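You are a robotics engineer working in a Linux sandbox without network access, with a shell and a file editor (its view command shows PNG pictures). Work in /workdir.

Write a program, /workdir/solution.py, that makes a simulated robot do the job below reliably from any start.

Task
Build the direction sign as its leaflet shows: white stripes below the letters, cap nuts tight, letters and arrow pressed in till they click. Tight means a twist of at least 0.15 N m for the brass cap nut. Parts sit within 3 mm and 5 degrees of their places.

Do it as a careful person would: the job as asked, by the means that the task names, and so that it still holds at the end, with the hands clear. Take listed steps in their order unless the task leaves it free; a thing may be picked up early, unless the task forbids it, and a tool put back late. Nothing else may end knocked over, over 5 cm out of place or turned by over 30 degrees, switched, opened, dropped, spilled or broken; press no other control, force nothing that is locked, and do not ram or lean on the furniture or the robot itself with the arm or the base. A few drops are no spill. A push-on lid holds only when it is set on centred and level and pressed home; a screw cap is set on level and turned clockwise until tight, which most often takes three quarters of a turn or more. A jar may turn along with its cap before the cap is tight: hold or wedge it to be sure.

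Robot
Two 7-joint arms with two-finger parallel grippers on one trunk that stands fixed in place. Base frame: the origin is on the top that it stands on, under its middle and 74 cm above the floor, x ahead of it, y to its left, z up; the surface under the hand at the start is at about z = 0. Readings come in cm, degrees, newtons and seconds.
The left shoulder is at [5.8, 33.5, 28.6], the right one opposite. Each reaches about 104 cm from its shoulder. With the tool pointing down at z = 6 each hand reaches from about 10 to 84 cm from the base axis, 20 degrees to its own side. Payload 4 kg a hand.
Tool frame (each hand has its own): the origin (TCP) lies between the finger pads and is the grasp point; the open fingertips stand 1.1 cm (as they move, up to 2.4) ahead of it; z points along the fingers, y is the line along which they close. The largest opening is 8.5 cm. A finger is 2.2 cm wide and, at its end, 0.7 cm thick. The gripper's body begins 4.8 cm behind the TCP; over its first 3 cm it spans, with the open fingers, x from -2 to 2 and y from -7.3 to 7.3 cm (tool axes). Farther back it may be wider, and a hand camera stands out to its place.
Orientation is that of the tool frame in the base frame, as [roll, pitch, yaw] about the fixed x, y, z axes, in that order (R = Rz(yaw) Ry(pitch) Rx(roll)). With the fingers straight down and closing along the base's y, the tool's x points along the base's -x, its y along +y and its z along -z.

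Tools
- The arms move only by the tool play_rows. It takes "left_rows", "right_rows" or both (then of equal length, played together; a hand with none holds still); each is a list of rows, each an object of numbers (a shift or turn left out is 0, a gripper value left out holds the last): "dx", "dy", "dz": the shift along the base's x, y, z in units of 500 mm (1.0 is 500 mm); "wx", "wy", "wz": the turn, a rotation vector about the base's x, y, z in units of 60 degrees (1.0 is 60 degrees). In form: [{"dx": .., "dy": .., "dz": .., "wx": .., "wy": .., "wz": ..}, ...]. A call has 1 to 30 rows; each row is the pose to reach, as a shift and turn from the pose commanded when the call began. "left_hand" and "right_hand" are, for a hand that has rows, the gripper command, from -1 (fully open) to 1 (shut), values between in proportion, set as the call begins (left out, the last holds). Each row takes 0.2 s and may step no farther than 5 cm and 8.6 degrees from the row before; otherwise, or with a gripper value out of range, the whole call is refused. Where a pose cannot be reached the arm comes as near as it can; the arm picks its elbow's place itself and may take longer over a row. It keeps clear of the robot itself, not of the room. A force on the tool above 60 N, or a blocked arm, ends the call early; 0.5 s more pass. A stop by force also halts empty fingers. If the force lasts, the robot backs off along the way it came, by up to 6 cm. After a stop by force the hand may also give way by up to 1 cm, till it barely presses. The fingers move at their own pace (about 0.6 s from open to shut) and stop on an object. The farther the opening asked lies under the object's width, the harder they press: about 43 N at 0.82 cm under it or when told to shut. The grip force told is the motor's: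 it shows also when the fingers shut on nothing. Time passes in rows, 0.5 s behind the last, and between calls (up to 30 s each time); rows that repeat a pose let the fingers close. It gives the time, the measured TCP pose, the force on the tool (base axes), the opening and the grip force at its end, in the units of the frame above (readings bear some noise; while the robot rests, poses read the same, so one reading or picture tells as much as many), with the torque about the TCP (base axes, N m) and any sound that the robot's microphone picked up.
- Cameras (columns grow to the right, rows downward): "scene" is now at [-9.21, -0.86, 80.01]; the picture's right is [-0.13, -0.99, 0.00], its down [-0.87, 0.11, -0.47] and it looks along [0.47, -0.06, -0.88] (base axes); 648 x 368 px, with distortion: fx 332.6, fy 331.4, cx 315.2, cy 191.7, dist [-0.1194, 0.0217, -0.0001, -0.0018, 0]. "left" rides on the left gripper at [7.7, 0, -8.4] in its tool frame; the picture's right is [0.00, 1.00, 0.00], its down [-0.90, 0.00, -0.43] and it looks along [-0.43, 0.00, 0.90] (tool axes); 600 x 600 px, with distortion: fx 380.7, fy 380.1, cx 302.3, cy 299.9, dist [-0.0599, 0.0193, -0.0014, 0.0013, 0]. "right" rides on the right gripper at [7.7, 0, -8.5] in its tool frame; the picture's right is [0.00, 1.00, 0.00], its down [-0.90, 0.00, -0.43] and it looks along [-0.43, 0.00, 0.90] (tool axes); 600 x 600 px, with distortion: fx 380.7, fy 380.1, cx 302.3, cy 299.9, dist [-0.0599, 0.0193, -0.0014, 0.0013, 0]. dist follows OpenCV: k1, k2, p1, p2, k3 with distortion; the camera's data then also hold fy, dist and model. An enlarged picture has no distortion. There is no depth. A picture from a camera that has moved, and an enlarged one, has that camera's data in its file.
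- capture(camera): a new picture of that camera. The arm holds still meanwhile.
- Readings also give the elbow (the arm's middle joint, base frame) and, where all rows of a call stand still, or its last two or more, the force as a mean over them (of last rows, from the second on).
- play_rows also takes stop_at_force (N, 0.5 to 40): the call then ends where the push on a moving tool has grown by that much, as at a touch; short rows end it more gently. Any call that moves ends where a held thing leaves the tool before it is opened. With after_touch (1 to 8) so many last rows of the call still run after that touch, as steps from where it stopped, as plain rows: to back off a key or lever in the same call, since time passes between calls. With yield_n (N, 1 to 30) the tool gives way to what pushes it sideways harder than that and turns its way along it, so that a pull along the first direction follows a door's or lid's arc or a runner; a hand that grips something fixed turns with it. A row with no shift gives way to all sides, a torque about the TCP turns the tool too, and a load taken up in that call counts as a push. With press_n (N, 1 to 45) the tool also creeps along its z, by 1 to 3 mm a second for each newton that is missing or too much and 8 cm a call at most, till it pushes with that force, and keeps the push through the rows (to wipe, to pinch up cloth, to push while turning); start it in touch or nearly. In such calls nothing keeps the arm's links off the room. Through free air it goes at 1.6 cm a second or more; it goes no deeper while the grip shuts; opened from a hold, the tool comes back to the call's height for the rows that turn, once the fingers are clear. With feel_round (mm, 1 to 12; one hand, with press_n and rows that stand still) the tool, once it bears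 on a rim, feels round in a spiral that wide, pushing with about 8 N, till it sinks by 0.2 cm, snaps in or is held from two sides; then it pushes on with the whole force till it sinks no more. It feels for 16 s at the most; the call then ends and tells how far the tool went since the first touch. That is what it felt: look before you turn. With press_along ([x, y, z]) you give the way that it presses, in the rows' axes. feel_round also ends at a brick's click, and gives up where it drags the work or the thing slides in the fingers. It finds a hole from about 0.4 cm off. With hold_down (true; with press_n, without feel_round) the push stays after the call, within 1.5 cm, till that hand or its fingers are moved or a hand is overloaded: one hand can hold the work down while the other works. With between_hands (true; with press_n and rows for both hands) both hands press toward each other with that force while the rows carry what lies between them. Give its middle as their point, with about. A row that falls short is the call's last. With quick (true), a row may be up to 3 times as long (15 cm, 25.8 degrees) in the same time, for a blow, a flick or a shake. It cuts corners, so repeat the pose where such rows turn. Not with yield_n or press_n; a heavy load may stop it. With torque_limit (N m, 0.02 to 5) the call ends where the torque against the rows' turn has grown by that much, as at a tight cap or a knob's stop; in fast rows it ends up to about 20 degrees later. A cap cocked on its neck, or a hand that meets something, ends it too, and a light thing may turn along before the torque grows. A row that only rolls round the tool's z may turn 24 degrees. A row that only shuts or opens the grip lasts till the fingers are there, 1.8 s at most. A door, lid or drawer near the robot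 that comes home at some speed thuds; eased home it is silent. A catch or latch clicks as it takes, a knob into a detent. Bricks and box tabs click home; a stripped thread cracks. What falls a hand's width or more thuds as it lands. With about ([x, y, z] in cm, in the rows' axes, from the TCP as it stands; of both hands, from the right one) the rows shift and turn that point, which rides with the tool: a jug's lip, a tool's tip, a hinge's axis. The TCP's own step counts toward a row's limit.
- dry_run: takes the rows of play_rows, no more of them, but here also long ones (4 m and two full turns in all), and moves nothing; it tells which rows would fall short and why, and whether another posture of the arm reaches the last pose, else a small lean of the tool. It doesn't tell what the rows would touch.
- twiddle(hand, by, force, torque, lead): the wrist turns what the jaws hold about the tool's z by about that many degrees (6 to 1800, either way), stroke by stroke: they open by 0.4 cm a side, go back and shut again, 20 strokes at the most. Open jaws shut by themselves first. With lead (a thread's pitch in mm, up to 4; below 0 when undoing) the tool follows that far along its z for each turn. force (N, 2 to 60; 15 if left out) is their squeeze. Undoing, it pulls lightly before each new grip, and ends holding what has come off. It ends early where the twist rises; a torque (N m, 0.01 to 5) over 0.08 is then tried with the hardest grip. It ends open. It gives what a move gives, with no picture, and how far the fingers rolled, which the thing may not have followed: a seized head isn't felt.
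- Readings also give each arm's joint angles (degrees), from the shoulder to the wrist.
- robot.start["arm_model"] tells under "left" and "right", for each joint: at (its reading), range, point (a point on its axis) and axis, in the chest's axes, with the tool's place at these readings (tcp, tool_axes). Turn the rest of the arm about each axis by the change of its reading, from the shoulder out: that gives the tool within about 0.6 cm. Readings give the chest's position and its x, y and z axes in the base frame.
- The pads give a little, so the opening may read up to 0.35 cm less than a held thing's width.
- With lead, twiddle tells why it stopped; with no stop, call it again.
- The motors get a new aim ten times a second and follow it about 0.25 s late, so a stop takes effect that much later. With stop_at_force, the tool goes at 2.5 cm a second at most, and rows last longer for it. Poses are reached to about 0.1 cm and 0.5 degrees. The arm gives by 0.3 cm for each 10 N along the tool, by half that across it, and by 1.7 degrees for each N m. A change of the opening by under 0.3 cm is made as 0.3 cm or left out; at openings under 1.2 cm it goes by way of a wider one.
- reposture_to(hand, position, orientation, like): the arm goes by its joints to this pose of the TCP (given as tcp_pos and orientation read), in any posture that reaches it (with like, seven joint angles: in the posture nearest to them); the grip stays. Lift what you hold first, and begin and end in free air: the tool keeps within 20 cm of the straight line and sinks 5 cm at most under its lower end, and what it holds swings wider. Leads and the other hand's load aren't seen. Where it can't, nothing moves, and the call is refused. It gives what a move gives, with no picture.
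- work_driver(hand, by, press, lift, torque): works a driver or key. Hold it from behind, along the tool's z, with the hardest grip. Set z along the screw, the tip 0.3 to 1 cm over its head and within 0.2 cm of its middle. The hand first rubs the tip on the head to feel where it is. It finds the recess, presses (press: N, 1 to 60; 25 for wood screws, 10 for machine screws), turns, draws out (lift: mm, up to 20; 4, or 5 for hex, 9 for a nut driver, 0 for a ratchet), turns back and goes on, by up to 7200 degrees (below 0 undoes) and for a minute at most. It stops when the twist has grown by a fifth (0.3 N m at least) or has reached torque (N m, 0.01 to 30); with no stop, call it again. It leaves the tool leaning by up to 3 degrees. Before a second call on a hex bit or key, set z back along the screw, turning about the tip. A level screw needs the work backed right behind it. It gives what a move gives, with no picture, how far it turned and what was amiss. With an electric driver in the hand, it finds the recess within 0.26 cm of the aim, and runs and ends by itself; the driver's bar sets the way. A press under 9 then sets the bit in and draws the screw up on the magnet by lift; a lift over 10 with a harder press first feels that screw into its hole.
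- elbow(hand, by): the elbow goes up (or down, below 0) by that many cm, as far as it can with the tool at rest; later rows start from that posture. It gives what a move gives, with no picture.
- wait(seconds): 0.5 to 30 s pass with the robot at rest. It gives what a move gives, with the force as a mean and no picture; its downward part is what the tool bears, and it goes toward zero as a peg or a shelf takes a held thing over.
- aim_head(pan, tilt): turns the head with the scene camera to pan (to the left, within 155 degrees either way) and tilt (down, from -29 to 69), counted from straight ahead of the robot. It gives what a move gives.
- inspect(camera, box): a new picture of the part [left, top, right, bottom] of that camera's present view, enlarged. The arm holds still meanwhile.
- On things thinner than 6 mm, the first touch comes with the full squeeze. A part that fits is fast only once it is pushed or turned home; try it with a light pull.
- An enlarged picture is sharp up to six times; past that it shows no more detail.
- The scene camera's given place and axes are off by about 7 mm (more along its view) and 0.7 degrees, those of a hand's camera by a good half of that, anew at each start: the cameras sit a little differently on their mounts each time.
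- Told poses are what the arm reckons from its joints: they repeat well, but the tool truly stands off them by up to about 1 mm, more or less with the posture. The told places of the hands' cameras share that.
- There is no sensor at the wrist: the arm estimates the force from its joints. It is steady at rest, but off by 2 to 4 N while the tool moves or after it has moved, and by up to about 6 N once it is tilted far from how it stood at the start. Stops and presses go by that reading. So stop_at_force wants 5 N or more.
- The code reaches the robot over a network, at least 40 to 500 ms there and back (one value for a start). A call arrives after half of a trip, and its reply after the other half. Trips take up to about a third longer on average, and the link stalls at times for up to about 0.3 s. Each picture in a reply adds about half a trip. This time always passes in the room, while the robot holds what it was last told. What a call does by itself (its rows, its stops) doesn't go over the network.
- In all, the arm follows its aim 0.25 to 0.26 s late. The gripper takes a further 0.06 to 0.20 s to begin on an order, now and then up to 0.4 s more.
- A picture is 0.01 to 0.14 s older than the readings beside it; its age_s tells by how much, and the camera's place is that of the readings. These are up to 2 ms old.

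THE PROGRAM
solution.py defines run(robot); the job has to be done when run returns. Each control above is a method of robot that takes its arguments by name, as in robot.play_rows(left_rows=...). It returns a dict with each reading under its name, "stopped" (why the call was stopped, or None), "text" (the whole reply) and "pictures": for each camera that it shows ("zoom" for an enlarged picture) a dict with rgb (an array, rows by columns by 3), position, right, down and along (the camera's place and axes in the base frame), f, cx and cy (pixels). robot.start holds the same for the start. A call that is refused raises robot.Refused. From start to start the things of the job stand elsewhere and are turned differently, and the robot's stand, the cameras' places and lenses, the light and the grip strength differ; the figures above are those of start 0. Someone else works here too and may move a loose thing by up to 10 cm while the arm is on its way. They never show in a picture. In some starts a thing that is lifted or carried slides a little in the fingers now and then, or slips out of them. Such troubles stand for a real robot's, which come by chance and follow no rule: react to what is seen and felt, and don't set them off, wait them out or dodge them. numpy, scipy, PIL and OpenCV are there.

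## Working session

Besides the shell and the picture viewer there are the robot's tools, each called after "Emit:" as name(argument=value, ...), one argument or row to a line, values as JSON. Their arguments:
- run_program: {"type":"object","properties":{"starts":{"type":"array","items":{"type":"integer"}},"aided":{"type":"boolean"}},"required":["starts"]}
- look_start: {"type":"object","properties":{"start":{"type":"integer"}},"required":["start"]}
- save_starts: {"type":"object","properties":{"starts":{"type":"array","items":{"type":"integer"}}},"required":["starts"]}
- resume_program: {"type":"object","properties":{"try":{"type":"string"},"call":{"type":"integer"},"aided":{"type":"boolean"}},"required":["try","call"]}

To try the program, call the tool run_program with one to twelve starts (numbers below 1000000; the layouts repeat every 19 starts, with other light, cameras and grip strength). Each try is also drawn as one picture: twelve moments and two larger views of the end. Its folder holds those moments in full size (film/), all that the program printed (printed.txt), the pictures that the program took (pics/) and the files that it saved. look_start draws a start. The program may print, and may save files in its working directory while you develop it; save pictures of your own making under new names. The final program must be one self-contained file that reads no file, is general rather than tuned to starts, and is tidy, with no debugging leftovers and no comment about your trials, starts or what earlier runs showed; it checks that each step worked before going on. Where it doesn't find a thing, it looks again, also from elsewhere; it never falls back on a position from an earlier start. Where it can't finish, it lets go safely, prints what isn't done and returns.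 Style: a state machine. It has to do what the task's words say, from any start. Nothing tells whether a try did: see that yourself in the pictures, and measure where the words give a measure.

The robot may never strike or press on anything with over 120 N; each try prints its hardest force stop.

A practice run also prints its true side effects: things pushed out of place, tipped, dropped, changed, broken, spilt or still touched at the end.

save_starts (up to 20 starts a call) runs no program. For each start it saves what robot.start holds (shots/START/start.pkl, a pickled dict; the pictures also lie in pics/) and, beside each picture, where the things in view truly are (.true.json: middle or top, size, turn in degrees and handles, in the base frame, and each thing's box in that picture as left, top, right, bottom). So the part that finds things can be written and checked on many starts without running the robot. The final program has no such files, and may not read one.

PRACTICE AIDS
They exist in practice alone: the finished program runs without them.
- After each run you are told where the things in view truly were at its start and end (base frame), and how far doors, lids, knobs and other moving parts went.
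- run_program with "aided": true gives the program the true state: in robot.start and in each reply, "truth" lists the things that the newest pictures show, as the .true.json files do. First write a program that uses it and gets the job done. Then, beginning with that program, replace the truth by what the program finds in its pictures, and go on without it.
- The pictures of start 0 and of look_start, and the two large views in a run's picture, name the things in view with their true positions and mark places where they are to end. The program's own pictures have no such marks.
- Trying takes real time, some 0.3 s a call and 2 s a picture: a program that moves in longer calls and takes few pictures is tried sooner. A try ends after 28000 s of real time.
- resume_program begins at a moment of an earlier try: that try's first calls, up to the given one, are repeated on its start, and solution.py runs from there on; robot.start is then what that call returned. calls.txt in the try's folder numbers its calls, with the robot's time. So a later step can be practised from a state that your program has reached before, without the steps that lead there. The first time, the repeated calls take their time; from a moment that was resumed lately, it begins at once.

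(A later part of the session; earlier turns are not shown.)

Emit:
run_program(
  starts=[39,53,40,44,47,48,42],
  aided=true,
)

```text
start 39: the program ran to its end; ended at 4388 s after 1843 calls; force stops 0; side effects: none; picture: runs/025_start39/film.png
truly, at the start (base frame, cm): dark sign backplate middle [29.8, -27.8, 2.2], turned -17.0 degrees; green sign slat middle [37.2, -53.0, 1.9], turned 0.0 degrees; blue sign slat middle [37.2, -62.0, 1.9], turned 0.0 degrees; standoff barrel middle [38.3, -8.3, 0.9], turned 6.0 degrees; standoff barrel middle [44.2, -7.9, 0.9], turned 16.0 degrees; standoff barrel middle [50.5, 20.6, 0.9], turned 153.0 degrees; standoff barrel middle [40.3, -12.2, 0.9], turned -9.0 degrees; brass cap nut middle [36.7, -45.6, 0.7], turned -33.0 degrees; brass cap nut middle [26.9, -74.3, 0.7], turned 83.0 degrees; brass cap nut middle [38.2, -69.2, 0.7], turned -158.0 degrees; white letter e middle [9.6, -7.3, 1.0], turned 0.0 degrees; white letter x middle [12.0, 17.7, 1.0], turned -84.0 degrees; white letter i middle [15.8, 1.6, 0.6], turned 35.0 degrees; white letter t middle [27.5, 20.8, 0.8], turned 39.0 degrees; white letter w middle [38.5, 24.7, 0.9], turned 91.0 degrees; white letter c middle [26.5, -6.9, 0.9], turned -132.0 degrees
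truly, at the end (base frame, cm): dark sign backplate middle [34.4, -27.5, 2.2], turned -19.0 degrees; green sign slat middle [35.8, -23.2, 3.3], turned -19.0 degrees; blue sign slat middle [33.0, -31.8, 3.3], turned -19.0 degrees; brass cap nut middle [44.5, -35.7, 4.3], turned -13.0 degrees; brass cap nut middle [21.4, -27.9, 4.3], turned 13.0 degrees; brass cap nut middle [24.3, -19.3, 4.3], turned -153.0 degrees; brass cap nut middle [47.4, -27.1, 4.3], turned -82.0 degrees; white letter e middle [30.5, -21.4, 3.8], turned -19.0 degrees; white letter x middle [34.6, -22.8, 3.8], turned 162.0 degrees; white letter i middle [35.6, -4.2, 0.6], turned 30.0 degrees; white letter t middle [41.0, -24.9, 3.8], turned -19.0 degrees; white letter w middle [28.1, -30.2, 3.8], turned -19.0 degrees; white letter c middle [26.8, -24.3, 3.4], turned 64.0 degrees; white pinned arrow middle [58.5, 1.2, 1.0], turned -177.0 degrees
Not done: 1 I not built in; 1 C not built in; 1 arrow not built in. The last trouble: 'NoneType' object has no attribute 'middle'.
troubles 31
end at call 1843 clock 4388.2 cpu 725 MB 356

start 53: the program ran to its end; ended at 1957 s after 740 calls; force stops 0; side effects: none; picture: runs/025_start53/film.png
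truly, at the start (base frame, cm): dark sign backplate middle [34.9, -26.5, 2.2], turned -98.0 degrees; green sign slat middle [37.2, -53.0, 1.9], turned 0.0 degrees; blue sign slat middle [37.2, -62.0, 1.9], turned 0.0 degrees; standoff barrel middle [20.5, -32.4, 0.9], turned -112.0 degrees; standoff barrel middle [16.0, -29.9, 0.9], turned 59.0 degrees; standoff barrel middle [33.1, 22.0, 0.9], turned 15.0 degrees; standoff barrel middle [15.1, -24.7, 0.9], turned 89.0 degrees; brass cap nut middle [45.9, -71.2, 0.7], turned -121.0 degrees; brass cap nut middle [19.7, -15.6, 0.7], turned -154.0 degrees; white letter e middle [26.3, 25.3, 1.0], turned -83.0 degrees; white letter x middle [52.0, 16.5, 1.1], turned 173.0 degrees; white letter i middle [20.2, 9.4, 0.6], turned -47.0 degrees; white letter t middle [50.4, 4.0, 1.6], turned 151.0 degrees; white letter w middle [10.9, -2.5, 0.9], turned 67.0 degrees; white letter c middle [46.2, 23.7, 0.9], turned 118.0 degrees; white pinned arrow middle [19.2, -8.9, 1.0], turned 67.0 degrees
truly, at the end (base frame, cm): dark sign backplate middle [37.0, -22.5, 2.2], turned -97.0 degrees; green sign slat middle [41.5, -23.0, 3.3], turned -97.0 degrees; blue sign slat middle [32.5, -21.8, 3.3], turned -97.0 degrees; brass cap nut middle [45.9, -71.2, 0.7], turned -121.0 degrees; brass cap nut middle [14.3, -58.7, 0.7], turned 169.0 degrees; brass cap nut middle [26.1, -4.8, 1.1], turned 50.0 degrees; brass cap nut middle [19.5, -58.1, 0.7], turned -123.0 degrees; white letter e middle [26.3, 25.3, 1.0], turned -83.0 degrees; white letter x middle [52.0, 16.5, 1.1], turned 173.0 degrees; white letter i middle [20.2, 9.4, 0.6], turned -47.0 degrees; white letter t middle [50.4, 4.0, 1.6], turned 151.0 degrees; white letter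 w middle [10.9, -2.5, 0.9], turned 67.0 degrees; white letter c middle [46.2, 23.7, 0.9], turned 118.0 degrees; white pinned arrow middle [19.2, -8.9, 1.0], turned 67.0 degrees
Not done: 4 nut not built in; 1 I not built in; 1 E not built in; 1 X not built in; 1 T not built in; 1 W not built in; 1 C not built in; 1 arrow not built in. The last trouble: test drop.
troubles 1
end at call 740 clock 1956.5 cpu 486 MB 355

start 40: the program ran to its end; ended at 3423 s after 1578 calls; force stops 0; side effects: none; picture: runs/025_start40/film.png
truly, at the start (base frame, cm): dark sign backplate middle [31.8, -8.5, 2.2], turned -89.0 degrees; green sign slat middle [37.2, -38.0, 1.9], turned 0.0 degrees; blue sign slat middle [37.2, -47.0, 1.9], turned 0.0 degrees; standoff barrel middle [44.9, 11.0, 0.9], turned 56.0 degrees; standoff barrel middle [11.6, 3.8, 0.9], turned -41.0 degrees; standoff barrel middle [17.9, 2.4, 0.9], turned 74.0 degrees; standoff barrel middle [11.0, 8.9, 0.9], turned -98.0 degrees; brass cap nut middle [10.2, -11.1, 0.7], turned -139.0 degrees; brass cap nut middle [16.5, -11.6, 0.7], turned 106.0 degrees; brass cap nut middle [28.0, -56.3, 0.7], turned 41.0 degrees; brass cap nut middle [43.4, -29.9, 0.7], turned 165.0 degrees; white letter e middle [46.3, 1.1, 1.0], turned -7.0 degrees; white letter x middle [34.5, 41.1, 1.0], turned -86.0 degrees; white letter i middle [49.0, 40.4, 0.6], turned 52.0 degrees; white letter t middle [20.3, 21.3, 0.8], turned -57.0 degrees; white letter w middle [59.7, 23.9, 0.9], turned 61.0 degrees
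truly, at the end (base frame, cm): dark sign backplate middle [31.7, -8.5, 2.2], turned -89.0 degrees; green sign slat middle [36.3, -8.3, 3.3], turned -89.0 degrees; blue sign slat middle [27.3, -8.6, 3.3], turned -89.0 degrees; brass cap nut middle [27.5, -20.8, 4.3], turned -146.0 degrees; brass cap nut middle [26.9, 3.6, 4.3], turned 115.0 degrees; brass cap nut middle [35.9, 3.8, 4.3], turned 146.0 degrees; brass cap nut middle [36.5, -20.5, 4.3], turned -179.0 degrees; white letter e middle [36.2, -2.7, 3.8], turned -89.0 degrees; white letter x middle [36.3, -7.0, 3.8], turned 91.0 degrees; white letter i middle [36.3, -10.4, 3.8], turned 90.0 degrees; white letter t middle [36.4, -13.7, 3.8], turned -89.0 degrees; white letter w middle [27.1, -3.4, 3.8], turned -89.0 degrees; white letter c middle [27.3, -8.7, 3.8], turned -89.0 degrees; white pinned arrow middle [27.4, -14.4, 3.8], turned -89.0 degrees
The sign is built.
troubles 20
end at call 1578 clock 3422.8 cpu 611 MB 360

start 44: the program ran to its end; ended at 5340 s after 2280 calls; force stops 0; side effects: none; picture: runs/025_start44/film.png
truly, at the start (base frame, cm): dark sign backplate middle [21.8, -14.0, 2.2], turned 96.0 degrees; green sign slat middle [37.2, -43.0, 1.9], turned 0.0 degrees; blue sign slat middle [37.2, -52.0, 1.9], turned 0.0 degrees; standoff barrel middle [34.9, 5.8, 0.9], turned -40.0 degrees; standoff barrel middle [44.4, -7.4, 0.9], turned 165.0 degrees; standoff barrel middle [53.8, 20.3, 0.9], turned 45.0 degrees; standoff barrel middle [39.8, 8.0, 0.9], turned 2.0 degrees; brass cap nut middle [37.6, -17.0, 0.7], turned 6.0 degrees; brass cap nut middle [35.8, -4.1, 0.7], turned 4.0 degrees; brass cap nut middle [5.0, -21.9, 0.7], turned -145.0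 degrees; brass cap nut middle [44.7, -21.4, 0.7], turned -179.0 degrees; white letter e middle [18.2, 20.3, 1.0], turned 160.0 degrees; white letter x middle [15.9, 6.6, 1.0], turned -21.0 degrees; white letter i middle [43.9, 31.4, 0.6], turned -86.0 degrees; white letter t middle [9.2, 20.0, 0.8], turned 174.0 degrees; white letter w middle [32.2, 33.3, 0.9], turned -118.0 degrees
truly, at the end (base frame, cm): dark sign backplate middle [21.9, -13.7, 2.2], turned 96.0 degrees; green sign slat middle [26.4, -13.3, 3.3], turned -84.0 degrees; blue sign slat middle [17.4, -14.2, 3.3], turned -84.0 degrees; brass cap nut middle [27.6, -25.4, 4.3], turned -6.0 degrees; brass cap nut middle [16.1, -2.0, 4.3], turned 3.0 degrees; brass cap nut middle [25.1, -1.1, 4.3], turned -97.0 degrees; brass cap nut middle [18.7, -26.3, 4.3], turned 123.0 degrees; white letter e middle [36.3, 0.1, 1.5], turned -150.0 degrees; white letter x middle [26.2, -12.0, 3.8], turned -84.0 degrees; white letter i middle [28.3, -18.0, 4.2], turned -95.0 degrees; white letter t middle [21.5, -14.8, 3.8], turned 144.0 degrees; white letter w middle [21.1, -10.4, 3.5], turned -84.0 degrees; white letter c middle [47.1, 1.2, 0.9], turned 10.0 degrees; white pinned arrow middle [40.0, -27.2, 1.0], turned 175.0 degrees
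Not done: 1 I not built in; 1 E not built in; 1 T not built in; 1 W not built in; 1 C not built in; 1 arrow not built in. The last trouble: 'NoneType' object has no attribute 'middle'.
troubles 32
end at call 2280 clock 5339.5 cpu 931 MB 355

start 47: the program ran to its end; ended at 1818 s after 708 calls; force stops 0; side effects: none; picture: runs/025_start47/film.png
truly, at the start (base frame, cm): dark sign backplate middle [34.2, -13.6, 2.2], turned -92.0 degrees; green sign slat middle [37.2, -43.0, 1.9], turned 0.0 degrees; blue sign slat middle [37.2, -52.0, 1.9], turned 0.0 degrees; standoff barrel middle [47.9, -9.1, 0.9], turned -25.0 degrees; standoff barrel middle [6.0, 14.5, 0.9], turned -158.0 degrees; standoff barrel middle [36.5, 32.1, 0.9], turned 18.0 degrees; standoff barrel middle [20.2, 18.9, 0.9], turned 29.0 degrees; brass cap nut middle [25.3, -32.2, 0.7], turned 14.0 degrees; brass cap nut middle [12.0, -20.8, 0.7], turned 144.0 degrees; brass cap nut middle [43.4, -57.1, 0.7], turned 176.0 degrees; brass cap nut middle [12.9, -9.2, 0.7], turned 135.0 degrees; white letter e middle [24.7, 29.8, 0.9], turned 65.0 degrees; white letter x middle [20.6, 7.7, 1.0], turned -64.0 degrees; white letter i middle [56.1, 30.1, 0.6], turned 82.0 degrees; white letter t middle [19.9, -3.7, 0.8], turned 140.0 degrees; white letter w middle [13.0, 3.6, 0.9], turned 83.0 degrees
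truly, at the end (base frame, cm): dark sign backplate middle [34.2, -13.6, 2.2], turned -92.0 degrees; green sign slat middle [38.7, -13.8, 3.3], turned -92.0 degrees; blue sign slat middle [29.7, -13.5, 3.3], turned -92.0 degrees; brass cap nut middle [38.3, -26.0, 4.3], turned 4.0 degrees; brass cap nut middle [29.3, -25.7, 4.3], turned 133.0 degrees; brass cap nut middle [39.1, -1.6, 4.3], turned -44.0 degrees; brass cap nut middle [17.6, -2.6, 1.1], turned -128.0 degrees; white letter e middle [24.7, 29.8, 0.9], turned 65.0 degrees; white letter x middle [20.6, 7.7, 1.0], turned -64.0 degrees; white letter i middle [56.1, 30.1, 0.6], turned 82.0 degrees; white letter t middle [16.1, -2.1, 0.8], turned 158.0 degrees; white letter w middle [13.0, 3.6, 0.9], turned 83.0 degrees; white letter c middle [37.4, 7.2, 0.9], turned -31.0 degrees; white pinned arrow middle [33.5, 15.0, 1.6], turned -90.0 degrees
Not done: 1 nut not built in; 1 I not built in; 1 E not built in; 1 X not built in; 1 T not built in; 1 W not built in; 1 C not built in; 1 arrow not built in. The last trouble: the nut can be neither taken nor pushed from where it lies.
troubles 14
end at call 708 clock 1817.4 cpu 327 MB 351

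start 48: the program ran to its end; ended at 3634 s after 1660 calls; force stops 0; side effects: none; picture: runs/025_start48/film.png
truly, at the start (base frame, cm): dark sign backplate middle [32.8, -19.4, 2.2], turned -93.0 degrees; green sign slat middle [37.2, -48.0, 1.9], turned 0.0 degrees; blue sign slat middle [37.2, -57.0, 1.9], turned 0.0 degrees; standoff barrel middle [56.9, 5.7, 0.9], turned 177.0 degrees; standoff barrel middle [39.9, 2.6, 0.9], turned 121.0 degrees; standoff barrel middle [17.6, 17.3, 0.9], turned 1.0 degrees; standoff barrel middle [11.8, 3.8, 0.9], turned -136.0 degrees; brass cap nut middle [19.1, -21.9, 0.7], turned -166.0 degrees; brass cap nut middle [14.7, -17.0, 0.7], turned 155.0 degrees; brass cap nut middle [50.0, -12.6, 0.7], turned 40.0 degrees; brass cap nut middle [47.0, -21.9, 0.7], turned -75.0 degrees; white letter e middle [50.7, 9.1, 1.4], turned 146.0 degrees; white letter x middle [14.4, 27.3, 1.0], turned 79.0 degrees; white letter i middle [49.0, 1.2, 0.6], turned -109.0 degrees; white letter t middle [22.7, 5.1, 0.8], turned 96.0 degrees; white letter w middle [35.5, 28.5, 0.9], turned 35.0 degrees
truly, at the end (base frame, cm): dark sign backplate middle [32.7, -19.4, 2.2], turned -93.0 degrees; green sign slat middle [37.1, -19.6, 3.3], turned -93.0 degrees; blue sign slat middle [28.2, -19.2, 3.3], turned -93.0 degrees; brass cap nut middle [28.8, -6.9, 4.3], turned -108.0 degrees; brass cap nut middle [37.8, -7.4, 4.3], turned 177.0 degrees; brass cap nut middle [36.5, -31.8, 4.3], turned -7.0 degrees; brass cap nut middle [27.5, -31.3, 4.3], turned 115.0 degrees; white letter e middle [37.5, -14.0, 3.8], turned -93.0 degrees; white letter x middle [31.3, -25.5, 4.0], turned -161.0 degrees; white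 letter i middle [28.3, -10.0, 4.2], turned 159.0 degrees; white letter t middle [22.7, 5.1, 0.8], turned 96.0 degrees; white letter w middle [35.5, 28.5, 0.9], turned 35.0 degrees; white letter c middle [48.1, 29.0, 0.9], turned 166.0 degrees; white pinned arrow middle [65.2, 14.9, 1.0], turned -93.0 degrees
Not done: 1 I not built in; 1 X not built in; 1 T not built in; 1 W not built in; 1 C not built in; 1 arrow not built in. The last trouble: 'NoneType' object has no attribute 'middle'.
troubles 31
end at call 1660 clock 3634.1 cpu 537 MB 360

start 42: the program ran to its end; ended at 1731 s after 696 calls; force stops 0; side effects: none; picture: runs/025_start42/film.png
truly, at the start (base frame, cm): dark sign backplate middle [32.1, -7.0, 2.2], turned -91.0 degrees; green sign slat middle [27.2, -38.0, 1.9], turned 0.0 degrees; blue sign slat middle [27.2, -47.0, 1.9], turned 0.0 degrees; standoff barrel middle [13.1, -17.8, 0.9], turned -14.0 degrees; standoff barrel middle [14.2, 33.7, 0.9], turned 76.0 degrees; standoff barrel middle [6.4, 7.6, 0.9], turned 89.0 degrees; standoff barrel middle [43.9, 23.0, 0.9], turned -134.0 degrees; brass cap nut middle [14.6, -27.3, 0.7], turned 118.0 degrees; brass cap nut middle [24.6, -32.8, 0.7], turned 9.0 degrees; brass cap nut middle [35.8, -30.4, 0.7], turned -57.0 degrees; white letter e middle [17.9, -2.0, 1.0], turned -82.0 degrees; white letter x middle [1.8, 13.5, 1.0], turned -86.0 degrees; white letter i middle [46.5, 28.0, 0.6], turned -111.0 degrees; white letter t middle [12.4, 4.0, 0.8], turned -86.0 degrees; white letter w middle [16.1, 12.9, 1.2], turned -49.0 degrees; white letter c middle [9.4, -10.5, 0.9], turned 25.0 degrees
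truly, at the end (base frame, cm): dark sign backplate middle [32.1, -7.0, 2.2], turned -91.0 degrees; green sign slat middle [36.7, -7.2, 3.3], turned -91.0 degrees; blue sign slat middle [27.6, -6.8, 3.3], turned -91.0 degrees; standoff barrel middle [27.3, -19.0, 2.1], turned -13.0 degrees; standoff barrel middle [27.8, 5.3, 2.1], turned 76.0 degrees; brass cap nut middle [38.7, 12.0, 1.1], turned -91.0 degrees; brass cap nut middle [20.2, -53.3, 0.7], turned 161.0 degrees; brass cap nut middle [24.6, -32.8, 0.7], turned 9.0 degrees; brass cap nut middle [35.8, -30.4, 0.7], turned -57.0 degrees; white letter e middle [17.9, -2.0, 1.0], turned -82.0 degrees; white letter x middle [1.8, 13.5, 1.0], turned -86.0 degrees; white letter i middle [46.5, 28.0, 0.6], turned -111.0 degrees; white letter t middle [12.4, 4.0, 0.8], turned -86.0 degrees; white letter w middle [16.1, 12.9, 1.2], turned -49.0 degrees; white letter c middle [9.4, -10.5, 0.9], turned 25.0 degrees; white pinned arrow middle [19.6, 39.1, 1.0], turned -11.0 degrees
Not done: 4 nut not built in; 1 I not built in; 1 E not built in; 1 X not built in; 1 T not built in; 1 W not built in; 1 C not built in; 1 arrow not built in. The last trouble: test drop.
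troubles 1
end at call 696 clock 1730.9 cpu 424 MB 352
```

```bash
cd /workdir; for s in 39 44 48; do grep -A9 -m1 CRASH runs/025_start$s/log.txt | cut -c1-150 | tail -7; done; for s in 39 40 42 44 47 48 53; do echo == $s; grep TROUBLE runs/025_start$s/log.txt | sed -E 's/^\[([0-9]+) [0-9]+s\] TROUBLE /\1 /; s/ \[.*//' | cut -c1-60 | tr '\n' ';' | cut -c1-1100; echo; done
```

```text
  File "solution.py", line 2896, in recover
    self.watcher.find_again(part, hand, yaw_of(body.tool(hand)))
    ~~~~~~~~~~~~~~~~~~~~~~~^^^^^^^^^^^^^^^^^^^^^^^^^^^^^^^^^^^^^
  File "solution.py", line 2249, in find_again
    for place in [again.middle] * bool(again) + self.eyes.riddles_round(part.middle, part.kind, radius):
                  ^^^^^^^^^^^^
AttributeError: 'NoneType' object has no attribute 'middle'
  File "solution.py", line 2754, in check
    self.watcher.find_again(self.part, self.hand, yaw_of(self.body.tool(self.hand)))
    ~~~~~~~~~~~~~~~~~~~~~~~^^^^^^^^^^^^^^^^^^^^^^^^^^^^^^^^^^^^^^^^^^^^^^^^^^^^^^^^^
  File "solution.py", line 2249, in find_again
    for place in [again.middle] * bool(again) + self.eyes.riddles_round(part.middle, part.kind, radius):
                  ^^^^^^^^^^^^
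AttributeError: 'NoneType' object has no attribute 'middle'
  File "solution.py", line 2754, in check
    self.watcher.find_again(self.part, self.hand, yaw_of(self.body.tool(self.hand)))
    ~~~~~~~~~~~~~~~~~~~~~~~^^^^^^^^^^^^^^^^^^^^^^^^^^^^^^^^^^^^^^^^^^^^^^^^^^^^^^^^^
  File "solution.py", line 2249, in find_again
    for place in [again.middle] * bool(again) + self.eyes.riddles_round(part.middle, part.kind, radius):
                  ^^^^^^^^^^^^
AttributeError: 'NoneType' object has no attribute 'middle'
== 39
127 test drop;130 'NoneType' object has no attribute 'middle';497 the fingers missed the nut;608 'NoneType' object has no attribute 'middle';716 'NoneType' object has no attribute 'middle';719 'NoneType' object has no attribute 'middle';735 'NoneType' object has no attribute 'middle';820 'NoneType' object has no attribute 'middle';860 the right hand fell short of its pose: stopped in row 1 ;893 test drop;902 'NoneType' object has no attribute 'middle';980 'NoneType' object has no attribute 'middle';1016 'NoneType' object has no attribute 'middle';1025 'NoneType' object has no attribute 'middle';1082 'NoneType' object has no attribute 'middle';1109 test drop;1112 'NoneType' object has no attribute 'middle';1198 'NoneType' object has no attribute 'middle';1325 test drop;1328 'NoneType' object has no attribute 'middle';1414 'NoneType' object has no attribute 'middle';1465 'NoneType' object has no attribute 'middle';1548 'NoneType' object has no attribute 'middle';1598 'NoneType' object has no attribute 'middle';1621 the left arm was stopped: stopped (left hand): the held;1666 test drop;

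== 40
261 the nut is not where it was;273 test drop;281 the fingers do not get round the nut;292 the fingers do not get round the nut;311 the nut is not in its seat;640 test drop;643 'NoneType' object has no attribute 'middle';701 the I is not in its seat;828 test drop;831 'NoneType' object has no attribute 'middle';908 'NoneType' object has no attribute 'middle';1008 test drop;1023 the left hand fell short of its pose: stopped in row 3 ;1164 test drop;1167 'NoneType' object has no attribute 'middle';1263 test drop;1266 'NoneType' object has no attribute 'middle';1343 'NoneType' object has no attribute 'middle';1362 'NoneType' object has no attribute 'middle';1489 test drop;

== 42
280 test drop;

== 44
101 test drop;240 test drop;285 the blue is not in its seat;666 test drop;676 'NoneType' object has no attribute 'middle';766 'NoneType' object has no attribute 'middle';782 'NoneType' object has no attribute 'middle';871 'NoneType' object has no attribute 'middle';941 'NoneType' object has no attribute 'middle';957 'NoneType' object has no attribute 'middle';1041 'NoneType' object has no attribute 'middle';1107 'NoneType' object has no attribute 'middle';1123 'NoneType' object has no attribute 'middle';1157 the right arm was stopped: stopped (right hand): the ar;1270 'NoneType' object has no attribute 'middle';1295 test drop;1314 the E is not in its seat;1592 test drop;1672 test drop;1675 'NoneType' object has no attribute 'middle';1763 'NoneType' object has no attribute 'middle';1859 'NoneType' object has no attribute 'middle';1925 'NoneType' object has no attribute 'middle';1927 'NoneType' object has no attribute 'middle';2019 'NoneType' object has no attribute 'middle';2079 'NoneType' object has no attribute 'middle';2081 'NoneType' object has no attribute 'middle';2177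 'NoneType

== 47
264 test drop;286 the fingers missed the nut;524 the nut can be neither taken nor pushed from where it li;545 the fingers missed the nut;560 the nut can be neither taken nor pushed from where it li;573 the nut can be neither taken nor pushed from where it li;594 the fingers missed the nut;609 the nut can be neither taken nor pushed from where it li;627 the fingers missed the nut;645 the nut can be neither taken nor pushed from where it li;655 the nut can be neither taken nor pushed from where it li;665 the nut can be neither taken nor pushed from where it li;683 the nut can be neither taken nor pushed from where it li;696 the nut can be neither taken nor pushed from where it li;

== 48
111 test drop;120 'NoneType' object has no attribute 'middle';269 'NoneType' object has no attribute 'middle';323 test drop;397 test drop;414 the nut is not in its seat;737 test drop;746 'NoneType' object has no attribute 'middle';746 no camera gets a view of the place;765 'NoneType' object has no attribute 'middle';774 no camera gets a view of the place;845 'NoneType' object has no attribute 'middle';864 'NoneType' object has no attribute 'middle';873 no camera gets a view of the place;944 'NoneType' object has no attribute 'middle';963 'NoneType' object has no attribute 'middle';1036 'NoneType' object has no attribute 'middle';1050 test drop;1066 the E is not in its seat;1138 test drop;1141 'NoneType' object has no attribute 'middle';1214 'NoneType' object has no attribute 'middle';1233 'NoneType' object has no attribute 'middle';1321 'NoneType' object has no attribute 'middle';1369 'NoneType' object has no attribute 'middle';1388 'NoneType' object has no attribute 'middle';1460 'NoneType' object has no attribute 'middle';1514 'NoneType' object has no attribute 'middle';1533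 'NoneT

== 53
292 test drop;
```

```bash
cd /workdir && for s in 39 40 42 44 47 48 53; do stat -c "$s %y" runs/025_start$s/log.txt | cut -c1-24; done; for s in 19 20 34; do stat -c "$s %w -> %y" runs/024_start$s/log.txt | cut -c1-70; done; for s in 42 53 47; do echo == $s; W=170 dev/L 025_start$s 280 800 'plan|sweep|studied|in hand|TEST' | head -16; done
```

```text
39 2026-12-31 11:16:16.3
40 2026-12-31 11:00:22.7
42 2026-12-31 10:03:17.4
44 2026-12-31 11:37:59.3
47 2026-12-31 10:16:09.5
48 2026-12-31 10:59:21.5
53 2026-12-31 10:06:17.8
19 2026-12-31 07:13:05.653189477 +0000 -> 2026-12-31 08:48:06.24600719
20 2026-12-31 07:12:48.105188736 +0000 -> 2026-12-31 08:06:35.00532484
34 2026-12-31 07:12:46.157188654 +0000 -> 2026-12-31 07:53:18.60185245
== 42
[280 557s] TESTDROP nut [29.8 3.5 10. ]
[283 560s] plan nut [31.7 3. 2.1] right by way of [37.5 12. 1. ] 61 cost 2.5 grasp 2.19 90 0.55 0.9 0.92
[287 580s] plan nut [31.6 2.9 2.1] right by way of [37.5 12. 1. ] 61 cost 2.5 grasp 2.19 90 0.55 0.9 0.92
[296 602s] in hand nut [ 0.027 -0.031 0.323 0.124 1.181 -0. ] 0.92 opening 2.16
[300 610s] plan nut [38. 12. 1.3] right by way of [37.5 12. 1. ] 61 cost 1.1 grasp 2.19 62 0.0 0.9 1.0
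[314 659s] studied nut [38.1 11.9 1.3] [38.13 11.9 1.04] 25 86 0.71 [73, 70, 69, 68, 67, 64]
[314 659s] plan nut [38.1 11.9 1. ] right by way of [37.5 12. 1. ] 61 cost 2.5 grasp 2.19 90 0.0 0.65 1.0
[322 685s] in hand nut [ 0.111 -0.033 0.259 0.043 -1.048 0. ] 0.91 opening 2.16
[326 692s] plan nut [38. 12. 1.4] left by way of [37.5 12. 1. ] 61 cost 1.1 grasp 2.19 62 0.0 0.9 1.0
[343 744s] studied nut [38.1 12. 1.3] [38.14 12.04 1.07] 67 88 0.66 [30, 15, 13, 11, 10, -27]
[343 744s] plan nut [38.1 12. 1.1] right by way of [37.5 12. 1. ] 61 cost 2.5 grasp 2.19 90 0.0 0.65 1.0
[354 781s] in hand nut [ 0.216 0.033 -0.123 -0.063 1.111 -0. ] 0.98 opening 2.2
[358 788s] plan nut [38. 12. 1.3] left by way of [37.5 12. 1. ] 61 cost 1.1 grasp 2.19 62 0.0 0.9 1.0
[372 827s] studied nut [38.5 12.1 1.3] [38.52 12.08 1.09] -85 87 0.71 [69, 64, 58, 55, 52, 27]
[372 827s] plan nut [38.5 12.1 1.1] right by way of [37.5 12. 1. ] 61 cost 2.5 grasp 2.19 90 0.0 0.65 1.0
[382 860s] in hand nut [ 0.197 0.035 -0.135 -0.094 1.008 -0.001] 0.99 opening 2.16
== 53
[283 603s] plan nut [ 19.7 -15.6 0.6] left final [34.1 -9.7 3.6] 0 cost 0.2 grasp 2.19 0 0.0 0.45 0.83
[292 622s] TESTDROP nut [ 38.3 -19.2 11.4]
[305 655s] studied nut [ 36.8 -19.4 2.4] [ 36.84 -19.49 2.49] 46 120 0.67 [66, 62, 30, 29, 24, -160]
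[305 655s] plan nut [ 36.8 -19.5 2.5] left by way of [25.5 -4. 1.5] 120 cost 3.8 grasp 2.19 118 -0.55 0.35 0.86
[317 692s] studied nut [ 36.8 -19.4 2.5] [ 36.85 -19.51 2.51] 17 121 0.62 [-6, -8, -8, -13, -14, -17]
[317 692s] plan nut [ 36.9 -19.5 2.5] left by way of [25.5 -4. 1.5] 121 cost 3.5 grasp 2.19 118 -0.55 0.35 0.86
[327 724s] in hand nut [0.268 0.016 0.032 0.145 0.549 0.002] 0.82 opening 2.16
[331 732s] plan nut [26.1 -4. 1.4] left by way of [25.5 -4.1 1. ] 61 cost 3.4 grasp 2.19 90 0.0 0.65 1.0
[334 738s] plan nut [27.6 -3.6 0.6] right final [34.1 -9.7 3.6] 0 cost 0.2 grasp 2.19 0 0.0 0.45 0.83
[340 761s] plan nut [27.6 -3.6 0.6] left by way of [25.5 -4.3 1.1] 90 cost 7.9 grasp 2.19 -135 0.28 -0.15 0.29
[354 797s] in hand nut [ 0.014 0.006 -0.004 -0.002 1.212 -0. ] 0.98 opening 2.21
[358 805s] plan nut [26. -4. 1.1] left by way of [25.6 -3.6 1. ] 61 cost 1.9 grasp 2.19 62 0.0 0.5 0.98
[361 818s] plan nut [25.9 -4. 1.1] left by way of [25.6 -3.6 1. ] 61 cost 1.9 grasp 2.19 62 0.0 0.5 0.98
[369 841s] in hand nut [ 0.059 0.015 -0.067 -0.003 0.409 -0.006] 0.93 opening 2.21
[373 849s] plan nut [26. -4. 1.3] left by way of [25.6 -3.6 1. ] 61 cost 1.1 grasp 2.19 62 0.0 0.9 1.0
[386 881s] studied nut [26.4 -4.2 1.4] [26.28 -4.19 1.11] -122 87 0.59 [-12, -17, -19, -23, -68, -70]
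== 47
[280 635s] plan nut [20.8 -5.3 1.1] left by way of [29.6 5.7 1. ] 61 cost 6.5 grasp 2.19 90 0.28 -0.2 0.25
[287 664s] plan nut [ 11.9 -20.9 0.6] left final [ 29.4 -25.7 3.5] 0 cost 0.3 grasp 2.19 0 0.0 0.45 0.83
[291 680s] plan nut [ 11.9 -20.8 0.6] left final [ 29.4 -25.7 3.5] 0 cost 0.3 grasp 2.19 0 0.0 0.45 0.83
[300 698s] in hand nut [ 0.092 -0.018 0.093 -0.008 -0.761 0. ] 0.95 opening 2.16
[304 703s] in hand nut [ 0.003 -0.004 0.003 0.013 0.175 0.001] 0.96 opening 2.16
[362 857s] plan nut [ 25.3 -32.3 0.6] left final [ 38.3 -26.1 3.6] 1 cost 0.2 grasp 2.19 0 0.0 0.45 0.83
[364 861s] plan nut [ 25.2 -32.2 0.6] left final [ 38.3 -26.1 3.6] 1 cost 0.2 grasp 2.19 0 0.0 0.45 0.83
[373 881s] in hand nut [ 0.105 -0.018 0.038 0.012 -0.828 0. ] 0.95 opening 2.16
[377 886s] in hand nut [-0. 0. -0. 0.012 0.235 -0. ] 0.95 opening 2.16
[435 1047s] plan nut [ 43.6 -57.3 0.6] right final [39. -1.7 3.7] 0 cost 0.4 grasp 2.19 0 0.0 0.45 0.83
[439 1061s] plan nut [ 43.4 -57.1 0.6] right final [39. -1.7 3.7] 0 cost 0.4 grasp 2.19 0 0.0 0.45 0.83
[449 1082s] in hand nut [-0.013 0.032 0.077 0.043 -0.532 0. ] 0.92 opening 2.16
[453 1088s] in hand nut [-0.002 0. 0.001 0.077 0.11 0. ] 0.93 opening 2.16
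[508 1234s] plan nut [20.9 -5.3 1.1] left by way of [29.6 5.7 1. ] 61 cost 6.5 grasp 2.19 -90 -0.28 -0.25 0.25
[524 1274s] studied nut [20.9 -4.9 1.2] [20.69 -4.92 1.1 ] 90 86 0.71 [73, 72, 70, 25, 25, 21]
[524 1274s] == sweep nut left cpu 113
```

```bash
cd /workdir; wc -l src/*; cat mk.sh
```

```text
    78 src/00_debug.py
    98 src/10_geometry.py
   150 src/20_arm.py
   130 src/25_pictures.py
   379 src/30_body.py
   197 src/40_shapes.py
   145 src/45_fitting.py
   180 src/50_bench.py
   309 src/55_grasps.py
    93 src/60_finding.py
   169 src/62_small.py
    97 src/64_fallen.py
   234 src/70_eyes.py
   210 src/75_watching.py
   548 src/80_job.py
  3017 total
#!/bin/bash
# ./mk.sh [exp.py]: debug build; ./mk.sh -f: final build without the DEBUG lines
cd /workdir
if [ "$1" = -f ]; then cat src/[1-9]*.py | grep -v '^ *DEBUG' > solution.py
else cat src/[1-9]*.py src/00_debug.py > solution.py; cp solution.py dev/sol.py; for f in "$@"; do cat "$f" >> solution.py; done; fi
python3 -m py_compile solution.py && wc -l solution.py
```

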